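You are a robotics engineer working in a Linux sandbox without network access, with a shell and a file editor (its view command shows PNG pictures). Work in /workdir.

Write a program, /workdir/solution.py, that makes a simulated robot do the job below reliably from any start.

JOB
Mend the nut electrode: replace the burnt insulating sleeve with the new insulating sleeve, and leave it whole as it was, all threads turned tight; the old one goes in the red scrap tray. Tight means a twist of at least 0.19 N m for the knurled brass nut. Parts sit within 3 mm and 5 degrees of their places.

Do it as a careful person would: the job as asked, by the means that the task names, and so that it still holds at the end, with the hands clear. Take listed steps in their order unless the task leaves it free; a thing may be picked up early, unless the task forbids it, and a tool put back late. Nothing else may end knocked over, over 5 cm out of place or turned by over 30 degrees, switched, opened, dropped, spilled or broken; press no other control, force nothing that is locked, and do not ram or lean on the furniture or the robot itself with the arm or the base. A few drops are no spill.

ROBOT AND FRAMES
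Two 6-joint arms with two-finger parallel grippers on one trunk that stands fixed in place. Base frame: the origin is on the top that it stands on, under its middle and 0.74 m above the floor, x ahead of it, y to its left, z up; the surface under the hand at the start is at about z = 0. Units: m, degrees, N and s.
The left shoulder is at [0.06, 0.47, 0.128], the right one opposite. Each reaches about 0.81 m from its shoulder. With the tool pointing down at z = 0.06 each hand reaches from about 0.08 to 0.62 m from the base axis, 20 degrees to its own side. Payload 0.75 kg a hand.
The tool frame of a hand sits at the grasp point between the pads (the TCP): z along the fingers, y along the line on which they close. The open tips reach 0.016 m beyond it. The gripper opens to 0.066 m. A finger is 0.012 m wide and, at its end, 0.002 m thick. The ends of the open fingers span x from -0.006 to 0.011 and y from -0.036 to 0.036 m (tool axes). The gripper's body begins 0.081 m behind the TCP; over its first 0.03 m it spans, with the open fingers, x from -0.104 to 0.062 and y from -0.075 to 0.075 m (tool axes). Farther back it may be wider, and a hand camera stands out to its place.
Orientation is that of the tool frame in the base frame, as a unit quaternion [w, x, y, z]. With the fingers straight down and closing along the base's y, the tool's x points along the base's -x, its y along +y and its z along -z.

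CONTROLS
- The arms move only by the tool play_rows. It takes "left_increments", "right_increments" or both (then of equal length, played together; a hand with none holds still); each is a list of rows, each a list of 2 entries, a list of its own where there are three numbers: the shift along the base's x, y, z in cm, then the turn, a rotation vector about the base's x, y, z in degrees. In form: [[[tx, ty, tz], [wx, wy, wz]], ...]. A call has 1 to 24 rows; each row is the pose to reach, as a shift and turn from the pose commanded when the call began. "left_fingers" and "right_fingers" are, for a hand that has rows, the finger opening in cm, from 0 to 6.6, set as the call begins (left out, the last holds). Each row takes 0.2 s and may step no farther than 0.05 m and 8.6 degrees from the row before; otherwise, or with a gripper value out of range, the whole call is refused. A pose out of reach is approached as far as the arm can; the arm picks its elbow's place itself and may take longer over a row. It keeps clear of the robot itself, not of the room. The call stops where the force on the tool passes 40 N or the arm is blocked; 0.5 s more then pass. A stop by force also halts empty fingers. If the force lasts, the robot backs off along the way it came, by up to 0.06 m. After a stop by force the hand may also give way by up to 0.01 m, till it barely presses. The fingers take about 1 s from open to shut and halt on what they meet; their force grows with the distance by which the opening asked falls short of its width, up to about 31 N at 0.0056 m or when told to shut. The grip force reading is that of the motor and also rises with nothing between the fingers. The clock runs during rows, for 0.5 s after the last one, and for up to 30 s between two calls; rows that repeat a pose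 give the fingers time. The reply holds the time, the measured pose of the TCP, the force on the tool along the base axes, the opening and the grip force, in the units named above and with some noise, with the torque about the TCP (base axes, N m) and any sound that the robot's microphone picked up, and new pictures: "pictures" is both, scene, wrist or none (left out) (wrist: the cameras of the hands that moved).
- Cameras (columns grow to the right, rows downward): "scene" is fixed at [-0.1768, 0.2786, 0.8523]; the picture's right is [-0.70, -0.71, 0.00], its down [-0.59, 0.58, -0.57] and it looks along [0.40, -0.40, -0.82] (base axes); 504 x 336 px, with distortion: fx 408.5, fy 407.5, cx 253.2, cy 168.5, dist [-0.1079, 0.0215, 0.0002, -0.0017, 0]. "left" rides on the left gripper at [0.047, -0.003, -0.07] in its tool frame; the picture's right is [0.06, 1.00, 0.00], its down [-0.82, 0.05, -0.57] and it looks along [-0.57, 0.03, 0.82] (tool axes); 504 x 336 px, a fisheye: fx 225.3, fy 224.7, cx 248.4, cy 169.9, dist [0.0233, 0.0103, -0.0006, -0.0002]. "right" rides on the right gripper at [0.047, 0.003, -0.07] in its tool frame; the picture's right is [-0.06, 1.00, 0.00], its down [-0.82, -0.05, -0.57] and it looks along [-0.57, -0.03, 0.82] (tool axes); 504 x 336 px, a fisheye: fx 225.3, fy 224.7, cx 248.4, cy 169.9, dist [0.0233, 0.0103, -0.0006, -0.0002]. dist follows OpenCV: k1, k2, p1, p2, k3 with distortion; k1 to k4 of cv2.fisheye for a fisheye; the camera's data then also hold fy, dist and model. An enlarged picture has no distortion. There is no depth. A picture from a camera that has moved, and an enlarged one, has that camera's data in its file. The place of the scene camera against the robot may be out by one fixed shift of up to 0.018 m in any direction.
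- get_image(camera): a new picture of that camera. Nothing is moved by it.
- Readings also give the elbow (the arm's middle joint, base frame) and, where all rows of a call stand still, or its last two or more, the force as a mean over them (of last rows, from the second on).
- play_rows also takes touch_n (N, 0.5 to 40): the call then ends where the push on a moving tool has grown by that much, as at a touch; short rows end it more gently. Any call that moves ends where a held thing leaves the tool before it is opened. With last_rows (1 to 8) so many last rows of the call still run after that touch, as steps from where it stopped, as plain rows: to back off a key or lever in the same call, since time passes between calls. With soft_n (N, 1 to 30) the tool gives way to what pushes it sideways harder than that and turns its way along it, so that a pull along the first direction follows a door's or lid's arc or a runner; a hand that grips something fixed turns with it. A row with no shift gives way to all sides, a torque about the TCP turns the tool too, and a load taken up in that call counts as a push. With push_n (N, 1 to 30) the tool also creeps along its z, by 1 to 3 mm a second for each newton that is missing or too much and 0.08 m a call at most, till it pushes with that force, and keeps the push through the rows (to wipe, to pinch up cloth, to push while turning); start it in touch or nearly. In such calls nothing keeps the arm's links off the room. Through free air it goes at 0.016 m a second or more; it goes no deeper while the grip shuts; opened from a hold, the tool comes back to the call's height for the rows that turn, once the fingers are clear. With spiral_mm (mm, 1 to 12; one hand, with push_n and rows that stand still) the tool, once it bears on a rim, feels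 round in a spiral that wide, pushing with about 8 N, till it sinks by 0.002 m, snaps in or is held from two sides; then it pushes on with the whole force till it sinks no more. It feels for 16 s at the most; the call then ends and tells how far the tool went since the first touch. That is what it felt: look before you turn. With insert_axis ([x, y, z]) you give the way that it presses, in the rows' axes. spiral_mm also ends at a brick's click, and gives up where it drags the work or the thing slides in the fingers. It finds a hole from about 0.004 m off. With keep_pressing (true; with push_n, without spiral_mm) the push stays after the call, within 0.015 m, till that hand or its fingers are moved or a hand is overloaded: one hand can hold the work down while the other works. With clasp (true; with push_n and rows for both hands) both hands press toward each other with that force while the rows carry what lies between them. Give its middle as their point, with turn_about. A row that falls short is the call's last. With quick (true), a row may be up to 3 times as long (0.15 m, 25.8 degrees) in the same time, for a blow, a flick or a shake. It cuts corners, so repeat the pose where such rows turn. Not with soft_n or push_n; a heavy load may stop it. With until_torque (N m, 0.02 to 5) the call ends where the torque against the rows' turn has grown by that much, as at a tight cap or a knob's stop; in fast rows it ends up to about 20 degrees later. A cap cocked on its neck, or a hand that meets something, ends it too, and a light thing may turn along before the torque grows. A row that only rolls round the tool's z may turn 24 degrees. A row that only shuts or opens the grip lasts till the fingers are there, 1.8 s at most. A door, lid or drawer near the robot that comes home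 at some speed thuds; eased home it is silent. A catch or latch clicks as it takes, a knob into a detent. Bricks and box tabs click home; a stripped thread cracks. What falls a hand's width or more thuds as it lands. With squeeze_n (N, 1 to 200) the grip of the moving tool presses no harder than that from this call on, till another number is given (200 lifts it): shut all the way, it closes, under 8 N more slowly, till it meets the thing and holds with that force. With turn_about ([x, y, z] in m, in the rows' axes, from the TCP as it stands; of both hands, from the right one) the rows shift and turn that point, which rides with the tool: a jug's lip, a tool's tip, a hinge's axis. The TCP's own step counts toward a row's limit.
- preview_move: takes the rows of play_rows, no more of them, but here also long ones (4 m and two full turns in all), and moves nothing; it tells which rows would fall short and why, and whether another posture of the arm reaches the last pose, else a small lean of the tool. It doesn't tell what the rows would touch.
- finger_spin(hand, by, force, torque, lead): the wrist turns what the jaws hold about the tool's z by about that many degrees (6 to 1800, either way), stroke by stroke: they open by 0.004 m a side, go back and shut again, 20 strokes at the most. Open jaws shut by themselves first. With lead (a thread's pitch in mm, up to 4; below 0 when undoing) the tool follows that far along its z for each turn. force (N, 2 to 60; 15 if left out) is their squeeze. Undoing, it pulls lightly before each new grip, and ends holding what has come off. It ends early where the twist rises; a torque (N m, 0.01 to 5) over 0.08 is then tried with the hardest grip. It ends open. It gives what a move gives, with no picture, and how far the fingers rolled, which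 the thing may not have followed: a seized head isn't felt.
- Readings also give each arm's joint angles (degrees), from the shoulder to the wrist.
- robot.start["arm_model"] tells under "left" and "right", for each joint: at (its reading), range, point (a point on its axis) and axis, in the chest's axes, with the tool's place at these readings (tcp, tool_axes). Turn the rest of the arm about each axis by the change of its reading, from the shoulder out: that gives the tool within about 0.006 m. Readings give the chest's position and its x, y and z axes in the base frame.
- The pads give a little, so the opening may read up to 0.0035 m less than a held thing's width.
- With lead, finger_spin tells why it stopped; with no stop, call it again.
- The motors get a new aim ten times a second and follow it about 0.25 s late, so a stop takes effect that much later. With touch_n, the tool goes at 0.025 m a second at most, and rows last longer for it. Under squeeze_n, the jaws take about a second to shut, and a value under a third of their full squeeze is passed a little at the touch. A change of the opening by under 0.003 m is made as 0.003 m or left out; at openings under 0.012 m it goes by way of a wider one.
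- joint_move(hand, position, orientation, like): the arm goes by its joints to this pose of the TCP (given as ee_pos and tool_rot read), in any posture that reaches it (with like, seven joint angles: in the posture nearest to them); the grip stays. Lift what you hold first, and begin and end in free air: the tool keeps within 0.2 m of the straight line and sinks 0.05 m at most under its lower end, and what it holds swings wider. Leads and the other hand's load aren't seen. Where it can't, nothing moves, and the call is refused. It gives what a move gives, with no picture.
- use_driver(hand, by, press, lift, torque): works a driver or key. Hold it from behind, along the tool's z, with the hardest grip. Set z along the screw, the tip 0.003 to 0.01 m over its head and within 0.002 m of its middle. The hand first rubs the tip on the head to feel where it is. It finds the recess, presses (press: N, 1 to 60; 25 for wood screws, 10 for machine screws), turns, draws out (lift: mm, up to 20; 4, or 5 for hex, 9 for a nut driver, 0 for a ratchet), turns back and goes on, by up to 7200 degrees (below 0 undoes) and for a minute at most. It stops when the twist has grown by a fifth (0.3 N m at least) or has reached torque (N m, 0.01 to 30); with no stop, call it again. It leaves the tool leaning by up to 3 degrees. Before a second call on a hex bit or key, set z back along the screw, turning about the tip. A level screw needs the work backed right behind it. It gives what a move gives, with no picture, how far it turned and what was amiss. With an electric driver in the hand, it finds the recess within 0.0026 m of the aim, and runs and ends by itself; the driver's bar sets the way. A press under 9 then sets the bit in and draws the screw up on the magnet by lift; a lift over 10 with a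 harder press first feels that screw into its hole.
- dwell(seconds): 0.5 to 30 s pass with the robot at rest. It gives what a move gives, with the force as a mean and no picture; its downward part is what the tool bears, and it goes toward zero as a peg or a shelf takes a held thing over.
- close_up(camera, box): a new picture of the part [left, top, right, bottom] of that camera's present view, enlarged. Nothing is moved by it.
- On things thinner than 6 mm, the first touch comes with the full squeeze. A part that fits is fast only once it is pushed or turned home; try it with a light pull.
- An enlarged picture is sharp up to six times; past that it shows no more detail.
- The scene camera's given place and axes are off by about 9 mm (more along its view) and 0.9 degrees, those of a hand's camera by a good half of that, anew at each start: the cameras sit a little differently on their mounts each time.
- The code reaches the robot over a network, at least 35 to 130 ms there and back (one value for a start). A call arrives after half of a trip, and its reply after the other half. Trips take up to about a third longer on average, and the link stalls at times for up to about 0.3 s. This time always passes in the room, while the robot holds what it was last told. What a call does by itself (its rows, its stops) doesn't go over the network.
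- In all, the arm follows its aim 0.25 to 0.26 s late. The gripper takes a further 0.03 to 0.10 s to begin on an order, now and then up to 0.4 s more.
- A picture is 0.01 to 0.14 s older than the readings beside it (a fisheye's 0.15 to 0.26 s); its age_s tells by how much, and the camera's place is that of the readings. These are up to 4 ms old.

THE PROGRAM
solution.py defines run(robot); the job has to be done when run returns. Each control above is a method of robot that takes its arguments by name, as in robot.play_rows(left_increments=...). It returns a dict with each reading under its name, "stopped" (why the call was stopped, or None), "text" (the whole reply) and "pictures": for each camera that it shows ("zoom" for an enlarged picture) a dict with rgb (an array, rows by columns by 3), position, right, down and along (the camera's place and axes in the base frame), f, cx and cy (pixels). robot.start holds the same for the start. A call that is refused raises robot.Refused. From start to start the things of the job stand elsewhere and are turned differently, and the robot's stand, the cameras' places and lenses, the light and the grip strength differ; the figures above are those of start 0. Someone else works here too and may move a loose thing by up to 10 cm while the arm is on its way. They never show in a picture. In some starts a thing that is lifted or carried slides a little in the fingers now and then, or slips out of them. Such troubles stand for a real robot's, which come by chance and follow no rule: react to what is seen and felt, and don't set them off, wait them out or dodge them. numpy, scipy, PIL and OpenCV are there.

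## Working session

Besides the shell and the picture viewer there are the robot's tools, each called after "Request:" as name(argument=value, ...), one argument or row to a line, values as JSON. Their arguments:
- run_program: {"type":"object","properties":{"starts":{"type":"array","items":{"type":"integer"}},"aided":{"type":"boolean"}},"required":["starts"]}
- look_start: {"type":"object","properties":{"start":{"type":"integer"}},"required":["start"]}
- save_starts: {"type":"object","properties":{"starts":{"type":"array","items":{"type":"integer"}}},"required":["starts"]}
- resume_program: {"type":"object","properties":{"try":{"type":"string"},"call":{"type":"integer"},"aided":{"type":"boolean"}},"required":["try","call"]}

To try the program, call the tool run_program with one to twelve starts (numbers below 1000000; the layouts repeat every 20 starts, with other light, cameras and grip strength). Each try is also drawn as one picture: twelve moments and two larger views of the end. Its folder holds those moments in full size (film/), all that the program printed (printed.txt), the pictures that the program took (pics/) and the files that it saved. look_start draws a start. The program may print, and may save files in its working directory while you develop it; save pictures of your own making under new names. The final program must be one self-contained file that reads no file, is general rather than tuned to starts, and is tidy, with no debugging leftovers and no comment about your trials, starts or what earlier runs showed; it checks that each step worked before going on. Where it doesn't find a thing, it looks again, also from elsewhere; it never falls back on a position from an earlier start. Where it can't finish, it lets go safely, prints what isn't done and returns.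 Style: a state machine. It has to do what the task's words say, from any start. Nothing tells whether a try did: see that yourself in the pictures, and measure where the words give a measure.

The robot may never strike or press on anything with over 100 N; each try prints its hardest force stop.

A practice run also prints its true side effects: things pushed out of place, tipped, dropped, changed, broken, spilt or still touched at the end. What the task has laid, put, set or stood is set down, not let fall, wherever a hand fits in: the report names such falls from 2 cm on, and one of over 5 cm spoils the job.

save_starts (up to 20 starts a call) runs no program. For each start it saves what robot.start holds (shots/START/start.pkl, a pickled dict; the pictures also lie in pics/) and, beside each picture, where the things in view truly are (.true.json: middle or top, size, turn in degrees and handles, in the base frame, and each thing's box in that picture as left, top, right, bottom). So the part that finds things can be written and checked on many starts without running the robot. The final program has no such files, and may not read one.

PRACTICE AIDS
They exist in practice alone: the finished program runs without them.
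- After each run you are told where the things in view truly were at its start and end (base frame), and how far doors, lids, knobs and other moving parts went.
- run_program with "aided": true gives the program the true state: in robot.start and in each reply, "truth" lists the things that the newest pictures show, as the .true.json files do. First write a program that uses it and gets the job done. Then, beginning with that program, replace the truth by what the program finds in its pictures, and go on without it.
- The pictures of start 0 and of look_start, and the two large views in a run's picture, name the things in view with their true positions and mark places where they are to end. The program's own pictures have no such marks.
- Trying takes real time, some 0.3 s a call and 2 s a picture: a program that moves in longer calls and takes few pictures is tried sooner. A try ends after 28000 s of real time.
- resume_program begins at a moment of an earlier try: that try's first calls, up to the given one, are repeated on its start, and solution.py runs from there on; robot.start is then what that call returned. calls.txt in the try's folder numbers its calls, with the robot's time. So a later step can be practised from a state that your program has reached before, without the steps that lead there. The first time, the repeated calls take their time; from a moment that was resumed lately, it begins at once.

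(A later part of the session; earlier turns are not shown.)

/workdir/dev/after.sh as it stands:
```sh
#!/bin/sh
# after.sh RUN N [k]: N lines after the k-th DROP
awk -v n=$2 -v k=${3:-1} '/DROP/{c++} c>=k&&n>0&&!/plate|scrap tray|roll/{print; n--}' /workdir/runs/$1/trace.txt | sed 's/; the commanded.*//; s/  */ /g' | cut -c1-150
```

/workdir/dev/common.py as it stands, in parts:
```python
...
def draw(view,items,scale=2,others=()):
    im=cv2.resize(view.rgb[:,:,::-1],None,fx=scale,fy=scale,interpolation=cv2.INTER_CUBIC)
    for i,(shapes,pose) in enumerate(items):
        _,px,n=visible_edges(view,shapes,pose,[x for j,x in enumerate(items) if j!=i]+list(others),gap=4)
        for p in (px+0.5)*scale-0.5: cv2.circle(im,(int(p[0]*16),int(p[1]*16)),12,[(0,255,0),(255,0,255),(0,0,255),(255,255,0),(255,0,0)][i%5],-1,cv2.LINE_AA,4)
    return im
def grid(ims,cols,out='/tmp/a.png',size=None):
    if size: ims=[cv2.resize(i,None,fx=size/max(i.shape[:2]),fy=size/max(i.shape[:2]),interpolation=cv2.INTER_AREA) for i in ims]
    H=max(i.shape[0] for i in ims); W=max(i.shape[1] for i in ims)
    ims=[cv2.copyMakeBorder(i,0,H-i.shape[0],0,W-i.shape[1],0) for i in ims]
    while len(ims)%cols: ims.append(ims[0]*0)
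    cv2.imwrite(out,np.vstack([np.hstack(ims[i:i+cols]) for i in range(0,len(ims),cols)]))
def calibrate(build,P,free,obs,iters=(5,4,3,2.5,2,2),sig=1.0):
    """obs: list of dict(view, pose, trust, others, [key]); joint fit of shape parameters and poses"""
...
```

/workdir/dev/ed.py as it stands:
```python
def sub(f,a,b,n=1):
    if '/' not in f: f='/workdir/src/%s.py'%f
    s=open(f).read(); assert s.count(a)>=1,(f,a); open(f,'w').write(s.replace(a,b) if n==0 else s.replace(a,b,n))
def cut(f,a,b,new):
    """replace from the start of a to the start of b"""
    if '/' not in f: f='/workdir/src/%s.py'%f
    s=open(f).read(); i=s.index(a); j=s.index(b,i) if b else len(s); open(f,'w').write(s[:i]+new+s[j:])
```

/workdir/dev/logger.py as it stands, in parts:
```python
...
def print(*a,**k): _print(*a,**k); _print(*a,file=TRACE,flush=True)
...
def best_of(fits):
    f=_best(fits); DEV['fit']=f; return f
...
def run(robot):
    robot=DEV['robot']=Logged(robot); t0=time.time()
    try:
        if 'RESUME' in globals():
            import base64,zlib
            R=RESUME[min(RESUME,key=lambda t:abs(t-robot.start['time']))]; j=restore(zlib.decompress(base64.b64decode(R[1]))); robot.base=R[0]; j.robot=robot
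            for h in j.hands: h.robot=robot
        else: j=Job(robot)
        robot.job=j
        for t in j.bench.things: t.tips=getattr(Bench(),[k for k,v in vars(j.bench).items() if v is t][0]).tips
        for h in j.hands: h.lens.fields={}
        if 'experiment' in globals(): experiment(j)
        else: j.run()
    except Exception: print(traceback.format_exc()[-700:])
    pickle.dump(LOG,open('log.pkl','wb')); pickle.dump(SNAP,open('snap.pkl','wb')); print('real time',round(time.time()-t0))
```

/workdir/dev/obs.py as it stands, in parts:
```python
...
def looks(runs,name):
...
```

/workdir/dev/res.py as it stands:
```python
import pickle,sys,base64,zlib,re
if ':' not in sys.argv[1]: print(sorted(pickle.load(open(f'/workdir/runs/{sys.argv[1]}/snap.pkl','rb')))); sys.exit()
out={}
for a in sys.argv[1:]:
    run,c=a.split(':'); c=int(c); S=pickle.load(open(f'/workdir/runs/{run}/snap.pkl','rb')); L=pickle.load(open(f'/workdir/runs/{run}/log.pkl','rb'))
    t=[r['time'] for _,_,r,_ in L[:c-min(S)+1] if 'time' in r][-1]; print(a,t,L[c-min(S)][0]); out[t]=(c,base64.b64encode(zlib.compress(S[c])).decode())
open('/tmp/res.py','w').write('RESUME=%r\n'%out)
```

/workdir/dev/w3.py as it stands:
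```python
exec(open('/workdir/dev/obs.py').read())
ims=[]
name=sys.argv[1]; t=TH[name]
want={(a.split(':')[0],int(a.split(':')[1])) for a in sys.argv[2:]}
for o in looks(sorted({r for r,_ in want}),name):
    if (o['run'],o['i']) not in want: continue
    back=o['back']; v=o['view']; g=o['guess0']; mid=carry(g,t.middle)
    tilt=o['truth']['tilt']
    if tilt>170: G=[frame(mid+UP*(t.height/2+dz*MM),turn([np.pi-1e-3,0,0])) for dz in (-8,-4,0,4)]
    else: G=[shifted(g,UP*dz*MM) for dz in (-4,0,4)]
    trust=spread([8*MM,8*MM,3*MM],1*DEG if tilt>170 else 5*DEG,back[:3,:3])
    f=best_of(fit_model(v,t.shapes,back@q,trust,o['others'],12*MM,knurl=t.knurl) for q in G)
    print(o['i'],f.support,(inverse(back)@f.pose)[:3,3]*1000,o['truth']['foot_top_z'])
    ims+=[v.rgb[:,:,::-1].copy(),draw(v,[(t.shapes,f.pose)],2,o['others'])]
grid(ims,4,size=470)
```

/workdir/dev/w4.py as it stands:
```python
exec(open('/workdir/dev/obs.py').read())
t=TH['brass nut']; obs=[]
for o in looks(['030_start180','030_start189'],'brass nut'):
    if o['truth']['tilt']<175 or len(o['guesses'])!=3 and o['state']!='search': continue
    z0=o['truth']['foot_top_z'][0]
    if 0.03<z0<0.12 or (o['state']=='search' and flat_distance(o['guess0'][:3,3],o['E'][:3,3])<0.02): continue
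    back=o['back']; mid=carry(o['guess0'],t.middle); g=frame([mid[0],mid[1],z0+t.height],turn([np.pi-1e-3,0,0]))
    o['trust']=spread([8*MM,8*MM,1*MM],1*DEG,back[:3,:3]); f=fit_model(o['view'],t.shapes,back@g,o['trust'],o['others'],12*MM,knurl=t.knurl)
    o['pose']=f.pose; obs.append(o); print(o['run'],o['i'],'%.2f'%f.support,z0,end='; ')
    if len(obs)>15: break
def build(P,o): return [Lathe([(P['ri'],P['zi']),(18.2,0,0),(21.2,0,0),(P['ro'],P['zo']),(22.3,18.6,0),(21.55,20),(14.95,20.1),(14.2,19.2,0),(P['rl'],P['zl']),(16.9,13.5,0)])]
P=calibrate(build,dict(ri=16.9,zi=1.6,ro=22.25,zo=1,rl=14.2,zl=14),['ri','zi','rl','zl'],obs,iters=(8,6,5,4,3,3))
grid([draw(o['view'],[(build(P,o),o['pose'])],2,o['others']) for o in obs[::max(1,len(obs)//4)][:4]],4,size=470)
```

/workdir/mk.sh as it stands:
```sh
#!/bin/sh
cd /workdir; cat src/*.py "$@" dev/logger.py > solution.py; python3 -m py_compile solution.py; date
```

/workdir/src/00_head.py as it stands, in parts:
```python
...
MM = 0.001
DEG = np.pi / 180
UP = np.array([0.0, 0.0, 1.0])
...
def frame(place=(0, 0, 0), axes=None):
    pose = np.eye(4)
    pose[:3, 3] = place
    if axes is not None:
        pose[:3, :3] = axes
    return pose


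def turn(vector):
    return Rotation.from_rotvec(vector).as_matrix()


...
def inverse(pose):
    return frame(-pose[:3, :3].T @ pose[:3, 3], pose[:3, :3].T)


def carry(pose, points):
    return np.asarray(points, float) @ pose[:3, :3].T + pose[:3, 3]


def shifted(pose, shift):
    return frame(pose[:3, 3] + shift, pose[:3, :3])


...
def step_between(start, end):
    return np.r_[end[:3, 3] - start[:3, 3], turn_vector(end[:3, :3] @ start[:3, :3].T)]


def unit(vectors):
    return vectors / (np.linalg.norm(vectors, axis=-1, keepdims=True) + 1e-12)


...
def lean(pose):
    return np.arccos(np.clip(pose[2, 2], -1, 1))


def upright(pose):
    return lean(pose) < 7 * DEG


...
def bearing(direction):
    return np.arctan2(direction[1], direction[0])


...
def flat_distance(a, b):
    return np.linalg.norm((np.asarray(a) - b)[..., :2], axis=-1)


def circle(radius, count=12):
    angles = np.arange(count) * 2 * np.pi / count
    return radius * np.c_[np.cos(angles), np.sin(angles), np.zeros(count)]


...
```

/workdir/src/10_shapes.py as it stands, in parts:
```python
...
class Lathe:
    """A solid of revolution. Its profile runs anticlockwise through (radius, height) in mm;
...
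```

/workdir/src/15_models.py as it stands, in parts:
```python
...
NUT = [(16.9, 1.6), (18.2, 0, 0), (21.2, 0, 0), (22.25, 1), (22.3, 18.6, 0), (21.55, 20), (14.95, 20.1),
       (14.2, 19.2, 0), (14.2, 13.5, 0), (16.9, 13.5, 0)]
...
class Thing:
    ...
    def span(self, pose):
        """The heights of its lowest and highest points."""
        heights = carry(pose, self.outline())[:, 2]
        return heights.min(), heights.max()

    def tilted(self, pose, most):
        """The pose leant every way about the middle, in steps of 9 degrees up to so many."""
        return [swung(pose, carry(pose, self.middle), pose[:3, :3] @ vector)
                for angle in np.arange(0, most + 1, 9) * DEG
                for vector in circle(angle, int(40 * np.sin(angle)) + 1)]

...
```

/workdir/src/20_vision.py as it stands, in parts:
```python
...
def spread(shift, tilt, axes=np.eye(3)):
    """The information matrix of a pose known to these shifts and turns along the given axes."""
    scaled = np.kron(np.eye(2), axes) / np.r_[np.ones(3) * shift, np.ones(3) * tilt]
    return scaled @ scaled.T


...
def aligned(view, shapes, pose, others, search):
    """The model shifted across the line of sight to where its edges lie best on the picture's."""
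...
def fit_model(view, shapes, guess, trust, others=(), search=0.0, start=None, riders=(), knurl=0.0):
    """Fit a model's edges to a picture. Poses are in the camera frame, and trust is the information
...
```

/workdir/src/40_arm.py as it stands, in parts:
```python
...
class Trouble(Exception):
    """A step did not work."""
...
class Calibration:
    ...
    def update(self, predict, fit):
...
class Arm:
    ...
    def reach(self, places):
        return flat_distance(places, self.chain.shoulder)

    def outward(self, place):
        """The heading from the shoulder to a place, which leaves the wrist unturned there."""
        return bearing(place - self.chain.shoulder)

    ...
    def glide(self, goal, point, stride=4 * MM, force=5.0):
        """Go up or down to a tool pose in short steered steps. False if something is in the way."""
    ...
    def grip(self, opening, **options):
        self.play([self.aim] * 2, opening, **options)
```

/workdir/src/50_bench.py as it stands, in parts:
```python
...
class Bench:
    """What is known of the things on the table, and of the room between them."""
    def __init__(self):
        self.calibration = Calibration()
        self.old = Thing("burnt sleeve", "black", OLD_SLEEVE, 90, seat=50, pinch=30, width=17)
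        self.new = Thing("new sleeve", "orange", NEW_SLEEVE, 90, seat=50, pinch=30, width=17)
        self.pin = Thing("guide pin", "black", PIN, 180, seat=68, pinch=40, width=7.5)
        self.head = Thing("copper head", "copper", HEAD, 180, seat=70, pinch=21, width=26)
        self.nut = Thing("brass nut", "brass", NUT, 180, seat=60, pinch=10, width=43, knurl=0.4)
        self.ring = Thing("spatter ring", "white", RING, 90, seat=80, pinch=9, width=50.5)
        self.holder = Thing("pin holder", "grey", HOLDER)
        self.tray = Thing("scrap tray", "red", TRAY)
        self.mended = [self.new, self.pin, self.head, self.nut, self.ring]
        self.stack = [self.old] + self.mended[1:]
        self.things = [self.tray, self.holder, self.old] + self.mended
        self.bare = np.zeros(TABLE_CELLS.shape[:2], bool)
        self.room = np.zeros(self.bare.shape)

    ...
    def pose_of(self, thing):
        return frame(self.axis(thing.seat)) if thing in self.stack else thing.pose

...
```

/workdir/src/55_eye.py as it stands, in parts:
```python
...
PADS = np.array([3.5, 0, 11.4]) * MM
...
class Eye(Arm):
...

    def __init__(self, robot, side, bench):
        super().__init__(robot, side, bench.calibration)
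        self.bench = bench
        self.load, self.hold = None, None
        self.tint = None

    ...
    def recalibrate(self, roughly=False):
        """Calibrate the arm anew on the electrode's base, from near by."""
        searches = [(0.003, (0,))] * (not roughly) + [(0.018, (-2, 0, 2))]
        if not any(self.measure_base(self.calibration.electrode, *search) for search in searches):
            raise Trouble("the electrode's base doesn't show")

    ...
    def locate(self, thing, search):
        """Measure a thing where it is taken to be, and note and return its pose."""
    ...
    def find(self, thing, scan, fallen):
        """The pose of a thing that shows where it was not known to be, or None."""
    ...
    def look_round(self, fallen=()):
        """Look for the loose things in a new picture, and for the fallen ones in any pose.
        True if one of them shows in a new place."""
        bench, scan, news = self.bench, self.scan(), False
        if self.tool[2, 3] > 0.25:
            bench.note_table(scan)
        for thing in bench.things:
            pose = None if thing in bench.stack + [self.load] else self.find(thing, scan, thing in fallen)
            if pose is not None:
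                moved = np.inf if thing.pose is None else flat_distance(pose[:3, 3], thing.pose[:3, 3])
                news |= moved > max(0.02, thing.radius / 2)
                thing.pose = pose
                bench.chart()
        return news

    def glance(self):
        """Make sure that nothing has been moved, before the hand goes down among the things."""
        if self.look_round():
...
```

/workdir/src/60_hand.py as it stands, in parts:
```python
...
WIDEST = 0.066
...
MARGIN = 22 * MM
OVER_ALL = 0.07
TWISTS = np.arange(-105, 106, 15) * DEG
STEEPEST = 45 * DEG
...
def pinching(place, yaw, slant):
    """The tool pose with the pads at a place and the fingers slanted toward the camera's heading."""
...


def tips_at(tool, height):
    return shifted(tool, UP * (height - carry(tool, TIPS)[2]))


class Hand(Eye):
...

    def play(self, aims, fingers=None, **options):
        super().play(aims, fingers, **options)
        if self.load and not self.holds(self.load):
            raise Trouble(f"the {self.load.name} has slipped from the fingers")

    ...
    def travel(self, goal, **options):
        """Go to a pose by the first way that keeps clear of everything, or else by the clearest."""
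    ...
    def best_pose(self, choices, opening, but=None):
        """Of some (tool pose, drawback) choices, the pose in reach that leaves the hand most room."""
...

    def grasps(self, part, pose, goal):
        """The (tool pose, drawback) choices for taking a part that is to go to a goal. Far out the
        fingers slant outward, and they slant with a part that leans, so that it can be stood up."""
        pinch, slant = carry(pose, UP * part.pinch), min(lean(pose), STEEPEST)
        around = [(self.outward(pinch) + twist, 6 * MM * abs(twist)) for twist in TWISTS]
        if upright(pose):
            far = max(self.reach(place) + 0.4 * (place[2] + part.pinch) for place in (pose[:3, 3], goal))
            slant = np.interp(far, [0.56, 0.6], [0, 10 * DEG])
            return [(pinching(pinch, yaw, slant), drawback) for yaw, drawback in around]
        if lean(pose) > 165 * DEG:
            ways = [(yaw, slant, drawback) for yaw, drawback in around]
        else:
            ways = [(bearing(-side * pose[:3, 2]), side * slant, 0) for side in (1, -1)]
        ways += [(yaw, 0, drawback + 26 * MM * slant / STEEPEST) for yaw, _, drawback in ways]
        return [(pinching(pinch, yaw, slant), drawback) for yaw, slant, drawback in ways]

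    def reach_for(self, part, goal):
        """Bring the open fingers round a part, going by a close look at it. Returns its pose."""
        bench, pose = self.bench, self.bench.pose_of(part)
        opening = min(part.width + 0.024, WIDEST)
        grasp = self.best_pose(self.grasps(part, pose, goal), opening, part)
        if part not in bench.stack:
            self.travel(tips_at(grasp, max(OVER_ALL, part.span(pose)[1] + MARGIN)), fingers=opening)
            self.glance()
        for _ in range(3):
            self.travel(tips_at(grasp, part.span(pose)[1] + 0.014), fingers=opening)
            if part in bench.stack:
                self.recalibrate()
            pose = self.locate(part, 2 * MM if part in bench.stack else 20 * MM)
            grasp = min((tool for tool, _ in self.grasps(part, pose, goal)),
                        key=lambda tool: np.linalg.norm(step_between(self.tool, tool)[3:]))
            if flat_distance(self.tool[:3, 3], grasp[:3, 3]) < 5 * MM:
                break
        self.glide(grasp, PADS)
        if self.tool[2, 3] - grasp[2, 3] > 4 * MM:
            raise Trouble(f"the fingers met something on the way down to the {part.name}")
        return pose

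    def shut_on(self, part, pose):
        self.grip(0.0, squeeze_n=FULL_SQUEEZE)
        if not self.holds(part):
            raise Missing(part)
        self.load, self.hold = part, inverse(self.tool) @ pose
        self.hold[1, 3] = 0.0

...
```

View /tmp/a.png

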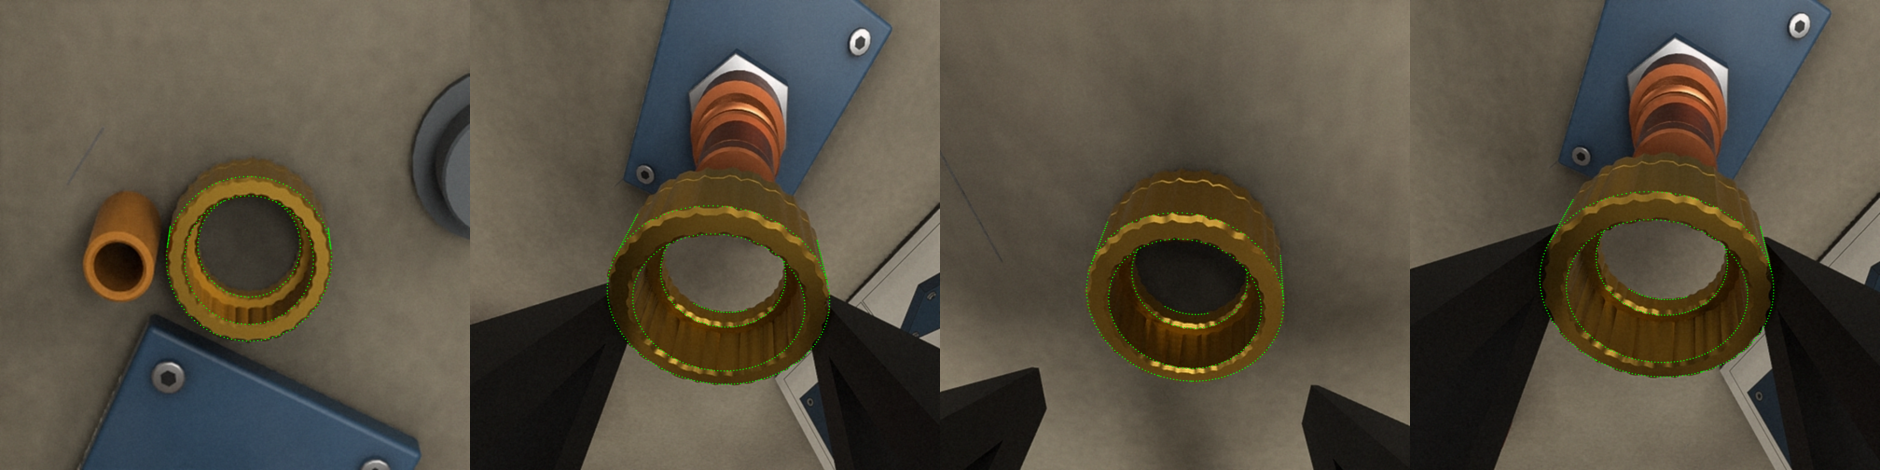

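```bash
cd /workdir && python3 - <<'EOF'
s=open('dev/w4.py').read()
s=s.replace("spread([8*MM,8*MM,1*MM],1*DEG","spread([8*MM,8*MM,0.3*MM],0.05*DEG").replace("print(o['run'],o['i'],'%.2f'%f.support,z0,end='; ')","")
i=s.index('def build')
s=s[:i]+'''def build(P,o): return [Lathe([(P['ri'],P['zi']),(18.2,0,0),(21.2,0,0),(P['ro'],P['zo']),(P['rt'],P['zt']),(21.55,20),(14.95,20.1),(P['rb'],P['zb']),(P['rl'],P['zl']),(16.9,13.5,0)])]
P=calibrate(build,dict(ri=17.2,zi=1.0,ro=22.25,zo=1,rl=14.3,zl=14,rt=22.3,zt=18.8,rb=14.2,zb=19.2),['ri','zi','rl','zl','rt','zt','rb','zb'],obs,iters=(6,5,4,3,3))
grid([draw(o['view'],[(build(P,o),o['pose'])],2,o['others']) for o in obs[::max(1,len(obs)//4)][:4]],4,size=470)
'''
open('dev/w4.py','w').write(s)
EOF
python3 dev/w4.py
```

```text
reach 6 support 0.572 min 0.400
reach 5 support 0.616 min 0.433
reach 4 support 0.646 min 0.467
reach 3 support 0.679 min 0.504
reach 3 support 0.690 min 0.510
{'ri': (17.36, 0.02), 'zi': (1.02, 0.03), 'rl': (14.19, 0.03), 'zl': (13.27, 0.06), 'rt': (22.24, 0.03), 'zt': (18.94, 0.1), 'rb': (14.24, 0.05), 'zb': (19.29, 0.09)}
```

View /tmp/a.png

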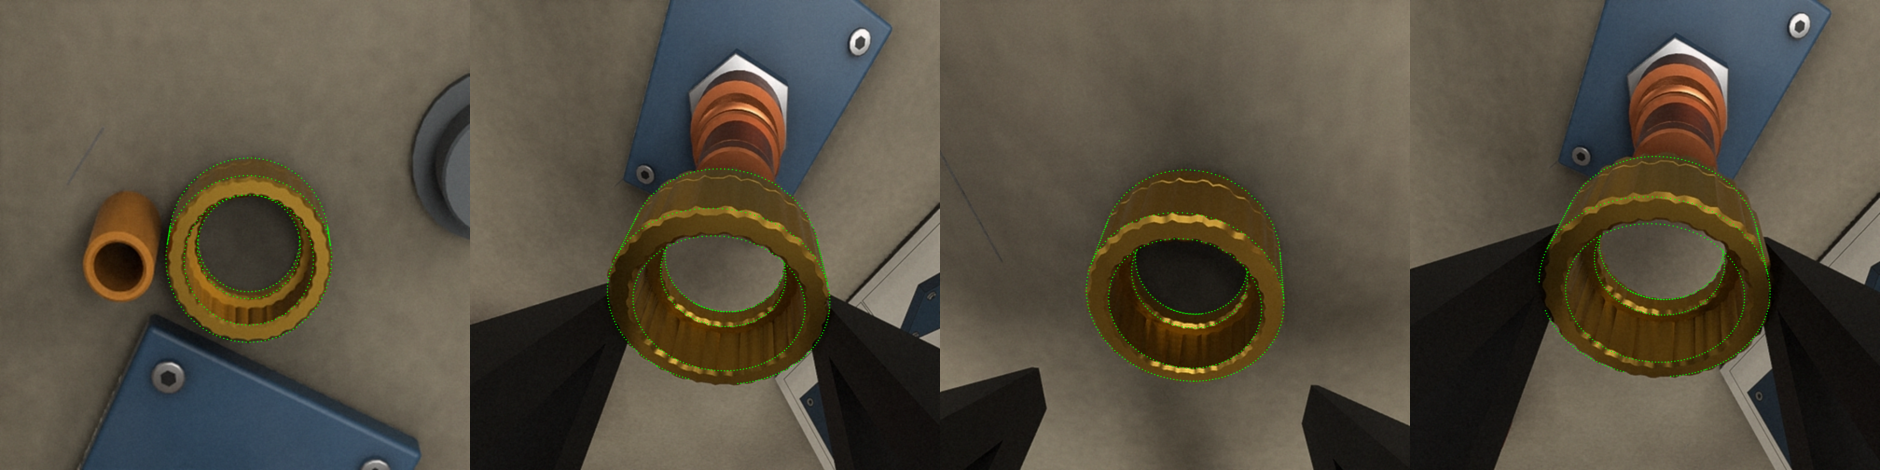

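```bash
cd /workdir && cat > dev/w5.py <<'EOF'
exec(open('/workdir/dev/obs.py').read())
class Lathe2(Lathe):
    def __init__(s,profile,at=(0,0)):
        super().__init__(profile,at); s.flag=[1 if len(p)<3 else p[2] for p in profile]; s.crisp=[c and f==1 for c,f in zip(s.crisp,s.flag)]
    def outline(s,eye,spacing):
        P=[super().outline(eye,spacing)]
        for i,a in enumerate(s.a):
            if s.flag[i]==2:
                count=max(16,int(2*np.pi*a[0]/spacing)); radial=circle(1,count); pts=radial*a[0]+UP*a[1]
                facing=[((radial*n[0]+UP*n[1])*(eye-pts)).sum(1)>0 for n in (s.normal[i],s.normal[i-1])]
                k=facing[0]!=facing[1]; out=unit(s.normal[i]+s.normal[i-1])
                P.append((pts[k],np.cross(UP,radial)[k],(radial*out[0]+UP*out[1])[k]))
        return tuple(np.vstack(p) for p in zip(*P))
t=TH['brass nut']
M={'old':[Lathe(NUT)],
 'full':[Lathe([(17.35,1),(18.2,0,0),(21.2,0,0),(22.25,1),(22.25,19),(21.55,20),(14.95,20.1),(14.2,19.3),(14.2,13.3),(17.35,13.3,0)])],
 'lip':[Lathe([(17.35,1),(18.2,0,0),(21.2,0,0),(22.25,1),(22.25,19,0),(21.55,20),(14.95,20.1),(14.2,19.3,0),(14.2,13.3),(17.35,13.3,0)])],
 'sil':[Lathe2([(17.35,1),(18.2,0,0),(21.2,0,0),(22.25,1),(22.25,19,2),(21.55,20),(14.95,20.1),(14.2,19.3,2),(14.2,13.3),(17.35,13.3,0)])],
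 'sil2':[Lathe2([(17.35,1),(18.2,0,0),(21.2,0,0),(22.25,1),(22.25,19,2),(21.55,20),(14.95,20.1),(14.2,19.3,2),(14.2,13.3,2),(17.35,13.3,0)])]}
R={}
for o in looks(['030_start180','030_start189','030_start172','030_start174','030_start175','030_start176','030_start184','024_start140','024_start156','024_start158'],'brass nut'):
    T=o['truth']; z0=T['foot_top_z'][0]; mid=carry(o['guess0'],t.middle)
    if 3<T['tilt']<177 or flat_distance(mid,np.array(T['centre']))>0.02: continue
    up=T['tilt']<90; kind=('up' if up else 'down',o['held'],'top' if 0.05<z0<0.1 else '', 'far' if np.linalg.norm(carry(o['back'],mid))>0.2 else '')
    if len(R.get(kind,[]))>9: continue
    back=o['back']; trust=spread([8*MM,8*MM,1.5*MM],1*DEG,back[:3,:3]); row=[]
    G=[frame([mid[0],mid[1],z0]),frame([mid[0],mid[1],z0+t.height],turn([np.pi-1e-3,0,0]))][::1 if up else -1]
    for m in M.values():
        f=[fit_model(o['view'],m,back@g,trust,o['others'],10*MM,knurl=t.knurl) for g in G]
        row.append([f[0].support,f[0].support-f[1].support,((inverse(back)@f[0].pose)[2,3]-G[0][2,3])*1000])
    R.setdefault(kind,[]).append(row)
print(list(M))
for k,v in sorted(R.items()):
    v=np.array(v); print(k,len(v),'\n   sup',v[...,0].mean(0).round(2),'min',v[...,0].min(0).round(2),'lead min',v[...,1].min(0).round(2),'dz',v[...,2].mean(0).round(1))
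EOF
python3 dev/w5.py
```

```text
['old', 'full', 'lip', 'sil', 'sil2']
('down', False, '', '') 8 
   sup [0.65 0.8  0.82 0.8  0.83] min [0.54 0.71 0.76 0.71 0.74] lead min [-0.23  0.2   0.26  0.17  0.21] dz [-0.5 -0.6 -0.7 -0.6 -0.6]
('down', False, '', 'far') 2 
   sup [0.57 0.7  0.75 0.7  0.72] min [0.5  0.66 0.71 0.65 0.65] lead min [-0.09  0.13  0.15  0.16  0.16] dz [-1.9 -2.2 -1.7 -2.3 -2.2]
('down', True, '', '') 10 
   sup [0.68 0.85 0.82 0.84 0.84] min [0.56 0.81 0.78 0.81 0.81] lead min [-0.04  0.3   0.24  0.28  0.29] dz [0.4 0.4 0.3 0.4 0.4]
('down', True, 'top', '') 10 
   sup [0.74 0.82 0.84 0.81 0.82] min [0.71 0.77 0.81 0.78 0.8 ] lead min [-0.    0.06  0.09  0.07  0.07] dz [-0.1 -0.  -0.  -0.  -0. ]
('up', False, '', '') 10 
   sup [0.77 0.74 0.71 0.74 0.74] min [0.67 0.68 0.61 0.67 0.67] lead min [0.06 0.15 0.05 0.13 0.12] dz [-0.3 -0.5 -0.3 -0.4 -0.4]
('up', False, '', 'far') 3 
   sup [0.9  0.79 0.85 0.83 0.85] min [0.87 0.77 0.82 0.78 0.82] lead min [0.38 0.27 0.43 0.37 0.39] dz [-0.5 -1.2 -0.3 -0.9 -0.9]
('up', False, 'top', '') 10 
   sup [0.71 0.71 0.72 0.68 0.68] min [0.65 0.68 0.65 0.63 0.63] lead min [-0.08 -0.03 -0.08 -0.08 -0.08] dz [0.9 0.8 1.  0.7 0.7]
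('up', True, '', '') 10 
   sup [0.83 0.74 0.75 0.74 0.74] min [0.72 0.68 0.66 0.67 0.67] lead min [0.1  0.17 0.09 0.14 0.14] dz [0.3 0.2 0.3 0.3 0.3]
('up', True, 'top', '') 10 
   sup [0.81 0.72 0.78 0.74 0.74] min [0.78 0.65 0.7  0.7  0.7 ] lead min [0.16 0.11 0.17 0.14 0.14] dz [0.6 0.6 0.7 0.6 0.6]
```

```bash
cd /workdir && python3 - <<'EOF'
exec(open('/workdir/dev/ed.py').read())
cut('15_models','NUT = ','HEAD = ','''NUT = [(17.35, 1), (18.2, 0, 0), (21.2, 0, 0), (22.25, 1), (22.25, 19), (21.55, 20), (14.95, 20.1),
       (14.2, 19.3), (14.2, 13.3), (17.35, 13.3, 0)]
''')
EOF
dev/after.sh 030_start177 70 2 | grep "copper head" | grep -v "tilt 0 " | cut -c1-130 | head -24; python3 dev/w3.py 'copper head' 030_start180:420 030_start180:434 030_start180:465 030_start180:477
```

```text
 201 DROP copper head from [280. 25. 140.] E [300. 19. 0.]
park: dropped copper head
 203 == recover copper head t=287
 208 == search copper head t=294
 211 NOT see copper head -0.03(0.47) n320 [-3.23 5.08 2.28] lean 10.9 at [298.05 21.69 72.49] T [0.157, -0.048] z-0.003 tilt 95 ya
 217 see copper head 0.69 n523 [-5.06 -2.79 -3.64] lean 122.8 at [142.72 -50.2 26.18] T [0.157, -0.048] z-0.003 tilt 95 yaw -147.0
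 217 found copper head [142.72 -50.2 26.18] was False T [0.157, -0.048] z-0.003 tilt 95 yaw -147.0
 382 == pick_up copper head t=487
 389 NOT see copper head 0.19 [ -6.9 -15.2 -5.48] lean 122.9 at [135.83 -65.4 20.7 ] T [0.157, -0.048] z-0.003 tilt 95 yaw -147.0
 390 see copper head 0.55 n80 [ 0.96 -1.03 -1.68] lean 101.0 at [143.42 -56.43 18.48] T [0.157, -0.048] z-0.003 tilt 95 yaw -147.0
pick_up: the copper head isn't where it should be
 390 == recover copper head t=501
 393 == search copper head t=507
 399 NOT see copper head -0.02(0.44) n320 [-0.84 3.17 2.52] lean 21.2 at [301.62 17.27 73.35] T [0.157, -0.048] z-0.003 tilt 95 ya
 405 see copper head 0.72 n523 [ 0.77 -0.52 -1.99] lean 95.5 at [144.84 -59.58 14.02] T [0.157, -0.048] z-0.003 tilt 95 yaw -147.0
 405 found copper head [144.84 -59.58 14.02] was False T [0.157, -0.048] z-0.003 tilt 95 yaw -147.0
420 0.6790450928381963 [152.419  17.415  14.496] [-0.008, 0.038]
434 0.5763546798029556 [110.491 186.827  87.765] [0.065, 0.109]
465 0.8836363636363637 [110.527 197.875  16.533] [-0.007, 0.037]
477 0.4805914972273567 [109.705 186.679  68.805] [0.069, 0.104]
```

View /tmp/a.png

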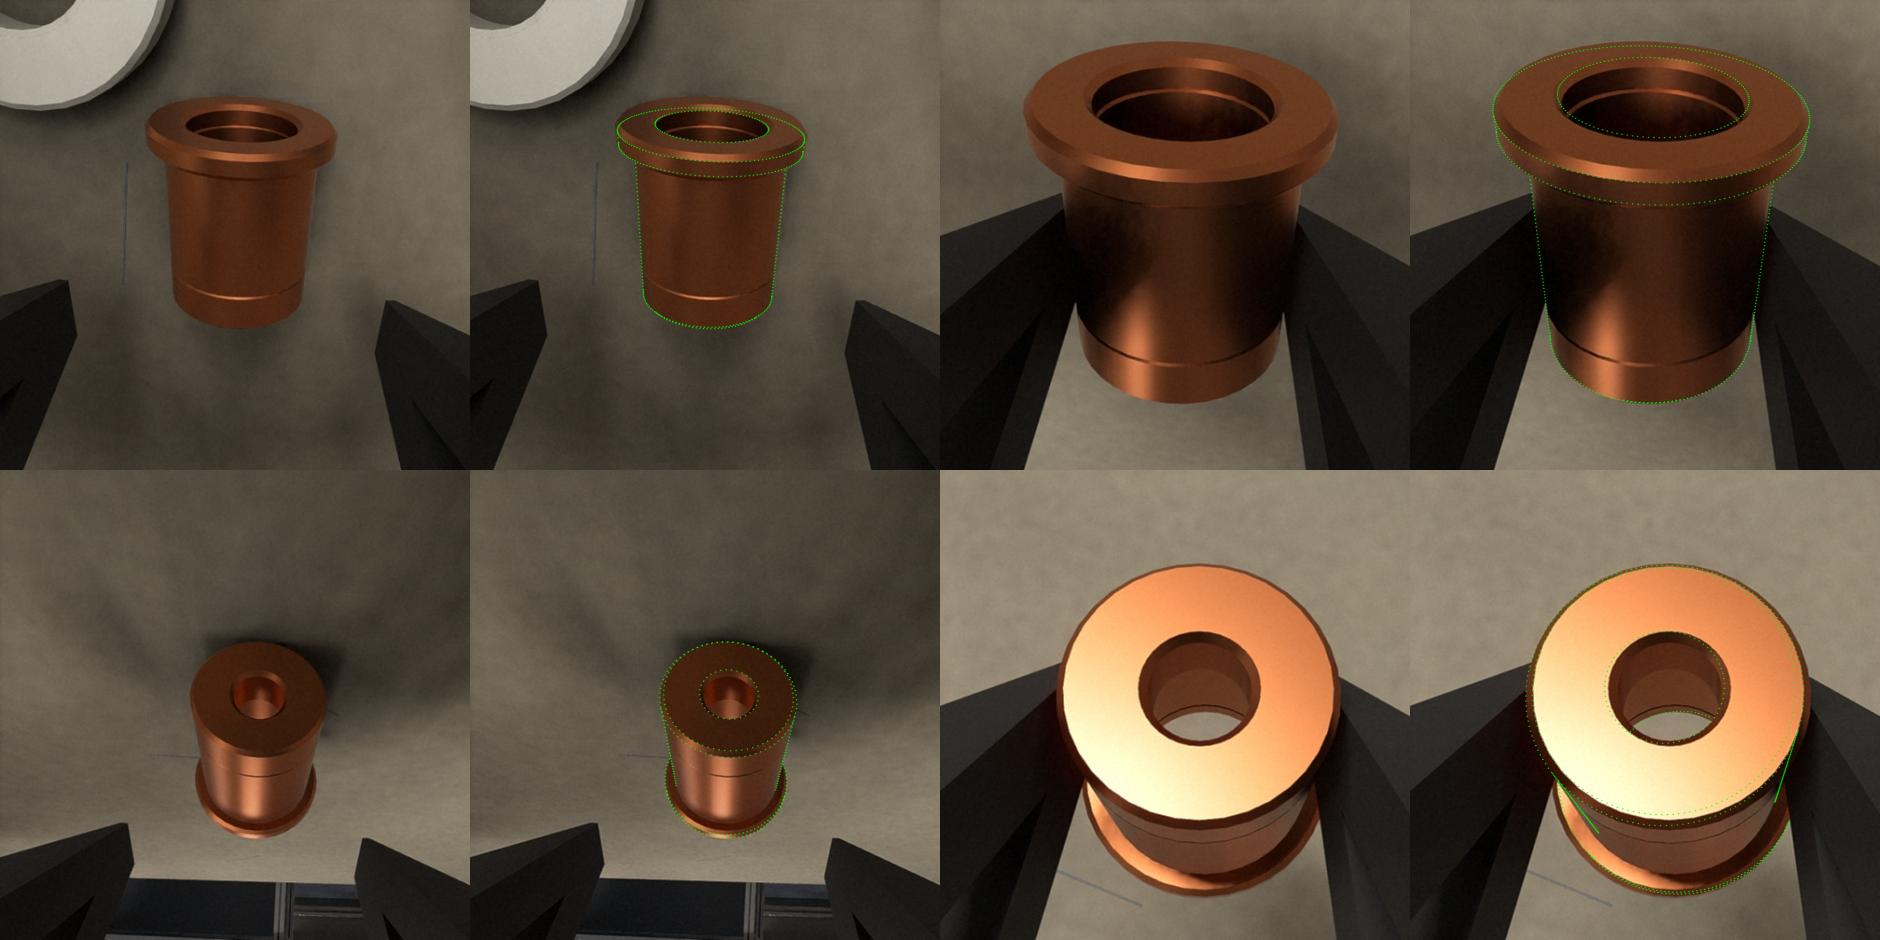

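```bash
cd /workdir && cat > dev/w6.py <<'EOF'
exec(open('/workdir/dev/obs.py').read())
t=TH['copper head']; obs=[]
def build(P,o=None): return [Lathe([(P['ri'],P['zi']),(P['ri']+0.8,0,0),(P['rc'],P['zc']),(16.35,1),(16.35,3.25),(13.6,3.25,0),(13.6,33.2),(12.75,34.1),(5.8,34.1),(5.5,33.3,0),(5.5,25,0),(P['ri'],25,0)])]
P=dict(ri=9.5,zi=0.8,rc=15.4,zc=0.0)
for o in looks(['030_start180','030_start177'],'copper head'):
    T=o['truth']; g=o['guess0']
    if not 80<T['tilt']<100 or len(o['guesses'])!=3 or flat_distance(carry(g,t.middle),np.array(T['centre']))>0.012: continue
    back=o['back']; v=o['view']; o['trust']=spread([8*MM,8*MM,4*MM],5*DEG,back[:3,:3]); out=[]
    for m in (t.shapes,build(P)):
        G=sorted([back@shifted(p,UP*r) for p in t.tilted(g,27) for r in (0,0.004)],key=lambda q:-aligned(v,m,q,o['others'],12*MM).support)
        f=best_of(fit_model(v,m,q,o['trust'],o['others'],12*MM) for q in G[:12]); out.append(f)
    eye=inverse(f.pose)[:3,3]; print(o['run'][-3:],o['i'],['%.2f %.0f'%(f.support,lean(inverse(back)@f.pose)/DEG) for f in out],T['tilt'],'eye z %.0f'%(eye[2]*1000))
    if eye[2]<0: o['pose']=f.pose; obs.append(o)
P=calibrate(build,P,list(P),obs,iters=(4,3,2.5,2,2))
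EOF
python3 dev/w6.py
```

```text
180 420 ['0.68 93', '0.84 96'] 95 eye z -29
180 434 ['0.57 92', '0.78 92'] 92 eye z -29
180 465 ['0.88 96', '0.89 96'] 95 eye z 102
177 389 ['0.56 101', '0.69 97'] 95 eye z -33
177 413 ['0.70 95', '0.87 96'] 95 eye z -30
177 427 ['0.61 92', '0.79 92'] 92 eye z -26
177 442 ['0.57 94', '0.80 96'] 95 eye z -34
177 464 ['0.88 96', '0.88 96'] 95 eye z 100
reach 4 support 0.832 min 0.732
reach 3 support 0.884 min 0.774
reach 2.5 support 0.893 min 0.791
reach 2 support 0.889 min 0.765
reach 2 support 0.885 min 0.768
{'ri': (9.55, 0.01), 'zi': (0.78, 0.02), 'rc': (15.58, 0.01), 'zc': (-0.04, 0.01)}
```

```bash
cd /workdir && cat > /tmp/e4.py <<'EOF'
exec(open('/workdir/dev/ed.py').read())
cut('15_models','HEAD = ','PIN = ','''HEAD = [(9.55, 0.8), (10.35, 0, 0), (15.6, 0), (16.35, 1), (16.35, 3.25), (13.6, 3.25, 0), (13.6, 33.2),
        (12.75, 34.1), (5.8, 34.1), (5.5, 33.3, 0), (5.5, 25, 0), (9.55, 25, 0)]
''')
sub('50_bench','pinch=40, width=7.5','pinch=40, width=8.5')
sub('55_eye','''        self.load, self.hold = None, None
''','''        self.load, self.hold = None, None
''')
sub('55_eye','''            pose = None if thing in bench.stack + [self.load] else self.find(thing, scan, thing in fallen)
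''','''            tipped = thing in fallen if thing.pose is None else not upright(thing.pose)
            pose = None if thing in bench.stack + [self.load] else self.find(thing, scan, tipped)
''')
sub('60_hand','''def tips_at(''','''def same_grasp(a, b):
    return np.linalg.norm(carry(a, PADS) - carry(b, PADS)) < 6 * MM and abs(a[:3, 1] @ b[:3, 1]) > 0.94


def tips_at(''')
sub('60_hand','''    def play(self, aims''','''    def __init__(self, robot, side, bench):
        super().__init__(robot, side, bench)
        self.blocked = []

    def play(self, aims''')
cut('60_hand','    def grasps(','    def shut_on(','''    def grasps(self, part, pose, goal):
        """The (tool pose, drawback) choices for taking a part that is to go to a goal. Far out the
        fingers slant outward, and they slant with a part that leans, so that it can be stood up.
        A part that lies hemmed in can be taken by either end, to be laid elsewhere."""
        pinch, slant = carry(pose, UP * part.pinch), min(lean(pose), STEEPEST)
        around = [(self.outward(pinch) + twist, 6 * MM * abs(twist)) for twist in TWISTS]
        if upright(pose):
            far = max(self.reach(place) + 0.4 * (place[2] + part.pinch) for place in (pose[:3, 3], goal))
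            slant = np.interp(far, [0.56, 0.6], [0, 10 * DEG])
            return [(pinching(pinch, yaw, slant), drawback) for yaw, drawback in around]
        if lean(pose) > 165 * DEG:
            ways = [(yaw, slant, drawback) for yaw, drawback in around]
        else:
            ways = [(bearing(-side * pose[:3, 2]), side * slant, 0) for side in (1, -1)]
        ends = carry(pose, [UP * 9 * MM, UP * (part.height - 9 * MM)]) if abs(pose[2, 2]) < 0.5 else []
        places = [(pinch, 26 * MM * slant / STEEPEST)] + [(end, 30 * MM) for end in ends]
        choices = [(pinching(place, yaw, 0), drawback + more) for yaw, _, drawback in ways
                   for place, more in places]
        return choices + [(pinching(pinch, yaw, slant), drawback) for yaw, slant, drawback in ways]

    def reach_for(self, part, goal):
        """Bring the open fingers round a part, going by a close look at it. Returns its pose.
        Grasps that were found blocked are shunned."""
        bench, pose = self.bench, self.bench.pose_of(part)
        wide = min(part.width + 0.024, WIDEST)
        opening = wide if upright(pose) else part.width + 0.012
        choices = [(tool, drawback + 0.05 * sum(same_grasp(tool, other) for other in self.blocked))
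                   for tool, drawback in self.grasps(part, pose, goal)]
        grasp = self.best_pose(choices, opening, part)
        if part not in bench.stack:
            self.travel(tips_at(grasp, max(OVER_ALL, part.span(pose)[1] + MARGIN)), fingers=wide)
            self.glance()
        for _ in range(3):
            self.travel(tips_at(grasp, part.span(pose)[1] + 0.014), fingers=wide)
            if part in bench.stack:
                self.recalibrate()
            pose = self.locate(part, 2 * MM if part in bench.stack else 20 * MM)
            grasp = min((tool for tool, _ in self.grasps(part, pose, goal)),
                        key=lambda tool: np.linalg.norm(step_between(grasp, tool)))
            if flat_distance(self.tool[:3, 3], grasp[:3, 3]) < 5 * MM:
                break
        if opening < wide:
            self.grip(opening)
        self.glide(grasp, PADS)
        if self.tool[2, 3] - grasp[2, 3] > 4 * MM:
            self.blocked.append(grasp)
            raise Trouble(f"the fingers met something on the way down to the {part.name}")
        return pose

''')
sub('/workdir/dev/logger.py',"for h in j.hands: h.lens.fields={}","for h in j.hands: h.lens.fields={}; h.blocked=getattr(h,'blocked',[])\n        for t,u in zip(j.bench.things,Bench().things): t.__dict__.update({k:v for k,v in vars(u).items() if k!='pose'})")
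sub('/workdir/dev/logger.py',"        for t in j.bench.things: t.tips=getattr(Bench(),[k for k,v in vars(j.bench).items() if v is t][0]).tips\n","")
EOF
python3 /tmp/e4.py; awk 'length>110' src/*.py; for s in 173 178 180; do echo $s $(grep DROP runs/030_start$s/trace.txt | awk '{print $1,$3,$4}') ":" $(python3 dev/res.py 030_start$s); done
```

```text
173 71 spatter ring 166 brass nut 249 guide pin : [0, 3, 6, 27, 46, 70, 78, 86, 162, 173, 180, 209, 224, 247, 256, 271, 293, 312, 330, 351, 362, 373, 385, 396, 406, 418, 429]
178 367 guide pin : [0, 3, 6, 27, 47, 70, 85, 156, 173, 205, 220, 244, 266, 289, 308, 324, 344, 365, 374, 399, 420, 436, 450, 465, 480, 495, 510]
180 155 brass nut 402 copper head : [0, 3, 6, 27, 47, 71, 86, 154, 162, 169, 200, 215, 240, 263, 286, 305, 322, 341, 365, 385, 400, 409, 416, 430, 453, 460, 474, 489, 504, 531, 549, 609, 667, 726, 786, 801, 816, 872, 926, 980]
```

```bash
cd /workdir && python3 dev/res.py 030_start173:351 030_start178:399 030_start180:162 025_start162:290 && ./mk.sh /tmp/res.py
```

```text
030_start173:351 484.4 close_up
030_start178:399 506.4 close_up
030_start180:162 225.7 joint_move
025_start162:290 372.1 joint_move
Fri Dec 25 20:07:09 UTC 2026
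```

Request:
resume_program(
  try="030_start173",
  call=351,
  aided=true,
)

```text
start 173: the program ran to its end; ended at 979 s after 433 calls; force stops 0; side effects: none; picture: runs/031_start173/film.png
truly, at the start (base frame, m): new insulating sleeve middle [0.035, 0.114, 0.019], turned -56.0 degrees; black guide pin middle [0.15, 0.02, 0.096], turned -90.0 degrees; copper head middle [0.15, 0.02, 0.087], turned -90.0 degrees; white spatter ring middle [0.15, 0.02, 0.087], turned -90.0 degrees; knurled brass nut middle [0.15, 0.02, 0.07], turned -90.0 degrees; scrap top [0.107, -0.156, 0.004], turned -115.0 degrees; leaflet middle [0.341, 0.07, 0.133], turned -86.0 degrees; pin holder middle [0.17, 0.16, 0.011], turned -90.0 degrees; red scrap tray middle [0.107, -0.156, 0.015], turned -115.0 degrees
truly, at the end (base frame, m): black guide pin middle [0.15, 0.02, 0.096], turned -15.0 degrees; copper head middle [0.15, 0.02, 0.087], turned -80.0 degrees; white spatter ring middle [0.15, 0.02, 0.087], turned -56.0 degrees; knurled brass nut middle [0.15, 0.02, 0.07], turned 51.0 degrees; burnt insulating sleeve middle [0.107, -0.158, 0.023], turned -88.0 degrees; scrap top [0.107, -0.156, 0.004], turned -115.0 degrees; leaflet middle [0.365, 0.091, 0.133], turned -93.0 degrees; pin holder middle [0.168, 0.164, 0.011], turned -88.0 degrees
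pick_up: the fingers met something on the way down to the guide pin
pick_up: the fingers met something on the way down to the guide pin
The electrode is mended.
real time 382
```

Request:
resume_program(
  try="030_start178",
  call=399,
  aided=true,
)

```text
start 178: the program ran to its end; ended at 1037 s after 463 calls; force stops 0; side effects: none; picture: runs/032_start178/film.png
truly, at the start (base frame, m): new insulating sleeve middle [0.195, 0.114, 0.019], turned -115.0 degrees; black guide pin middle [0.3, -0.03, 0.096], turned -90.0 degrees; copper head middle [0.3, -0.03, 0.087], turned -90.0 degrees; white spatter ring middle [0.3, -0.03, 0.087], turned -90.0 degrees; knurled brass nut middle [0.3, -0.03, 0.07], turned -90.0 degrees; scrap top [0.17, -0.26, 0.004], turned -95.0 degrees; pin holder middle [0.32, 0.11, 0.011], turned -90.0 degrees; leaflet middle [0.524, -0.069, 0.133], turned -98.0 degrees; red scrap tray middle [0.17, -0.26, 0.015], turned -95.0 degrees
truly, at the end (base frame, m): new insulating sleeve middle [0.3, -0.03, 0.069], turned -111.0 degrees; black guide pin middle [0.3, -0.03, 0.096], turned -41.0 degrees; copper head middle [0.3, -0.03, 0.087], turned -87.0 degrees; white spatter ring middle [0.3, -0.031, 0.087], turned -89.0 degrees; knurled brass nut middle [0.3, -0.03, 0.07], turned -96.0 degrees; burnt insulating sleeve middle [0.179, -0.23, 0.023], turned -89.0 degrees; scrap top [0.17, -0.259, 0.004], turned -95.0 degrees; leaflet middle [0.524, -0.069, 0.133], turned -98.0 degrees; red scrap tray middle [0.17, -0.259, 0.015], turned -95.0 degrees; pin holder middle [0.32, 0.11, 0.011], turned -91.0 degrees
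pick_up: the fingers met something on the way down to the guide pin
The electrode is mended.
real time 454
```

Request:
resume_program(
  try="030_start180",
  call=162,
  aided=true,
)

```text
start 180: the program ran to its end; ended at 872 s after 582 calls; force stops 0; side effects: none; picture: runs/033_start180/film.png
truly, at the start (base frame, m): new insulating sleeve middle [0.189, 0.099, 0.019], turned -161.0 degrees; black guide pin middle [0.25, 0.02, 0.096], turned -90.0 degrees; copper head middle [0.25, 0.02, 0.087], turned -90.0 degrees; white spatter ring middle [0.25, 0.02, 0.087], turned -90.0 degrees; knurled brass nut middle [0.25, 0.02, 0.07], turned -90.0 degrees; scrap top [0.162, -0.273, 0.004], turned -72.0 degrees; leaflet middle [0.476, 0.051, 0.133], turned -93.0 degrees; pin holder middle [0.27, 0.16, 0.011], turned -90.0 degrees; red scrap tray middle [0.162, -0.273, 0.015], turned -72.0 degrees
truly, at the end (base frame, m): black guide pin middle [0.251, 0.02, 0.096], turned -83.0 degrees; copper head middle [0.25, 0.02, 0.087], turned -82.0 degrees; white spatter ring middle [0.25, 0.02, 0.087], turned -95.0 degrees; knurled brass nut middle [0.25, 0.02, 0.07], turned 37.0 degrees; burnt insulating sleeve middle [0.171, -0.241, 0.023], turned -99.0 degrees; scrap top [0.162, -0.273, 0.004], turned -72.0 degrees; pin holder middle [0.27, 0.16, 0.011], turned -90.0 degrees; leaflet middle [0.476, 0.051, 0.133], turned -93.0 degrees; red scrap tray middle [0.162, -0.273, 0.015], turned -72.0 degrees
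The electrode is mended.
real time 863
```

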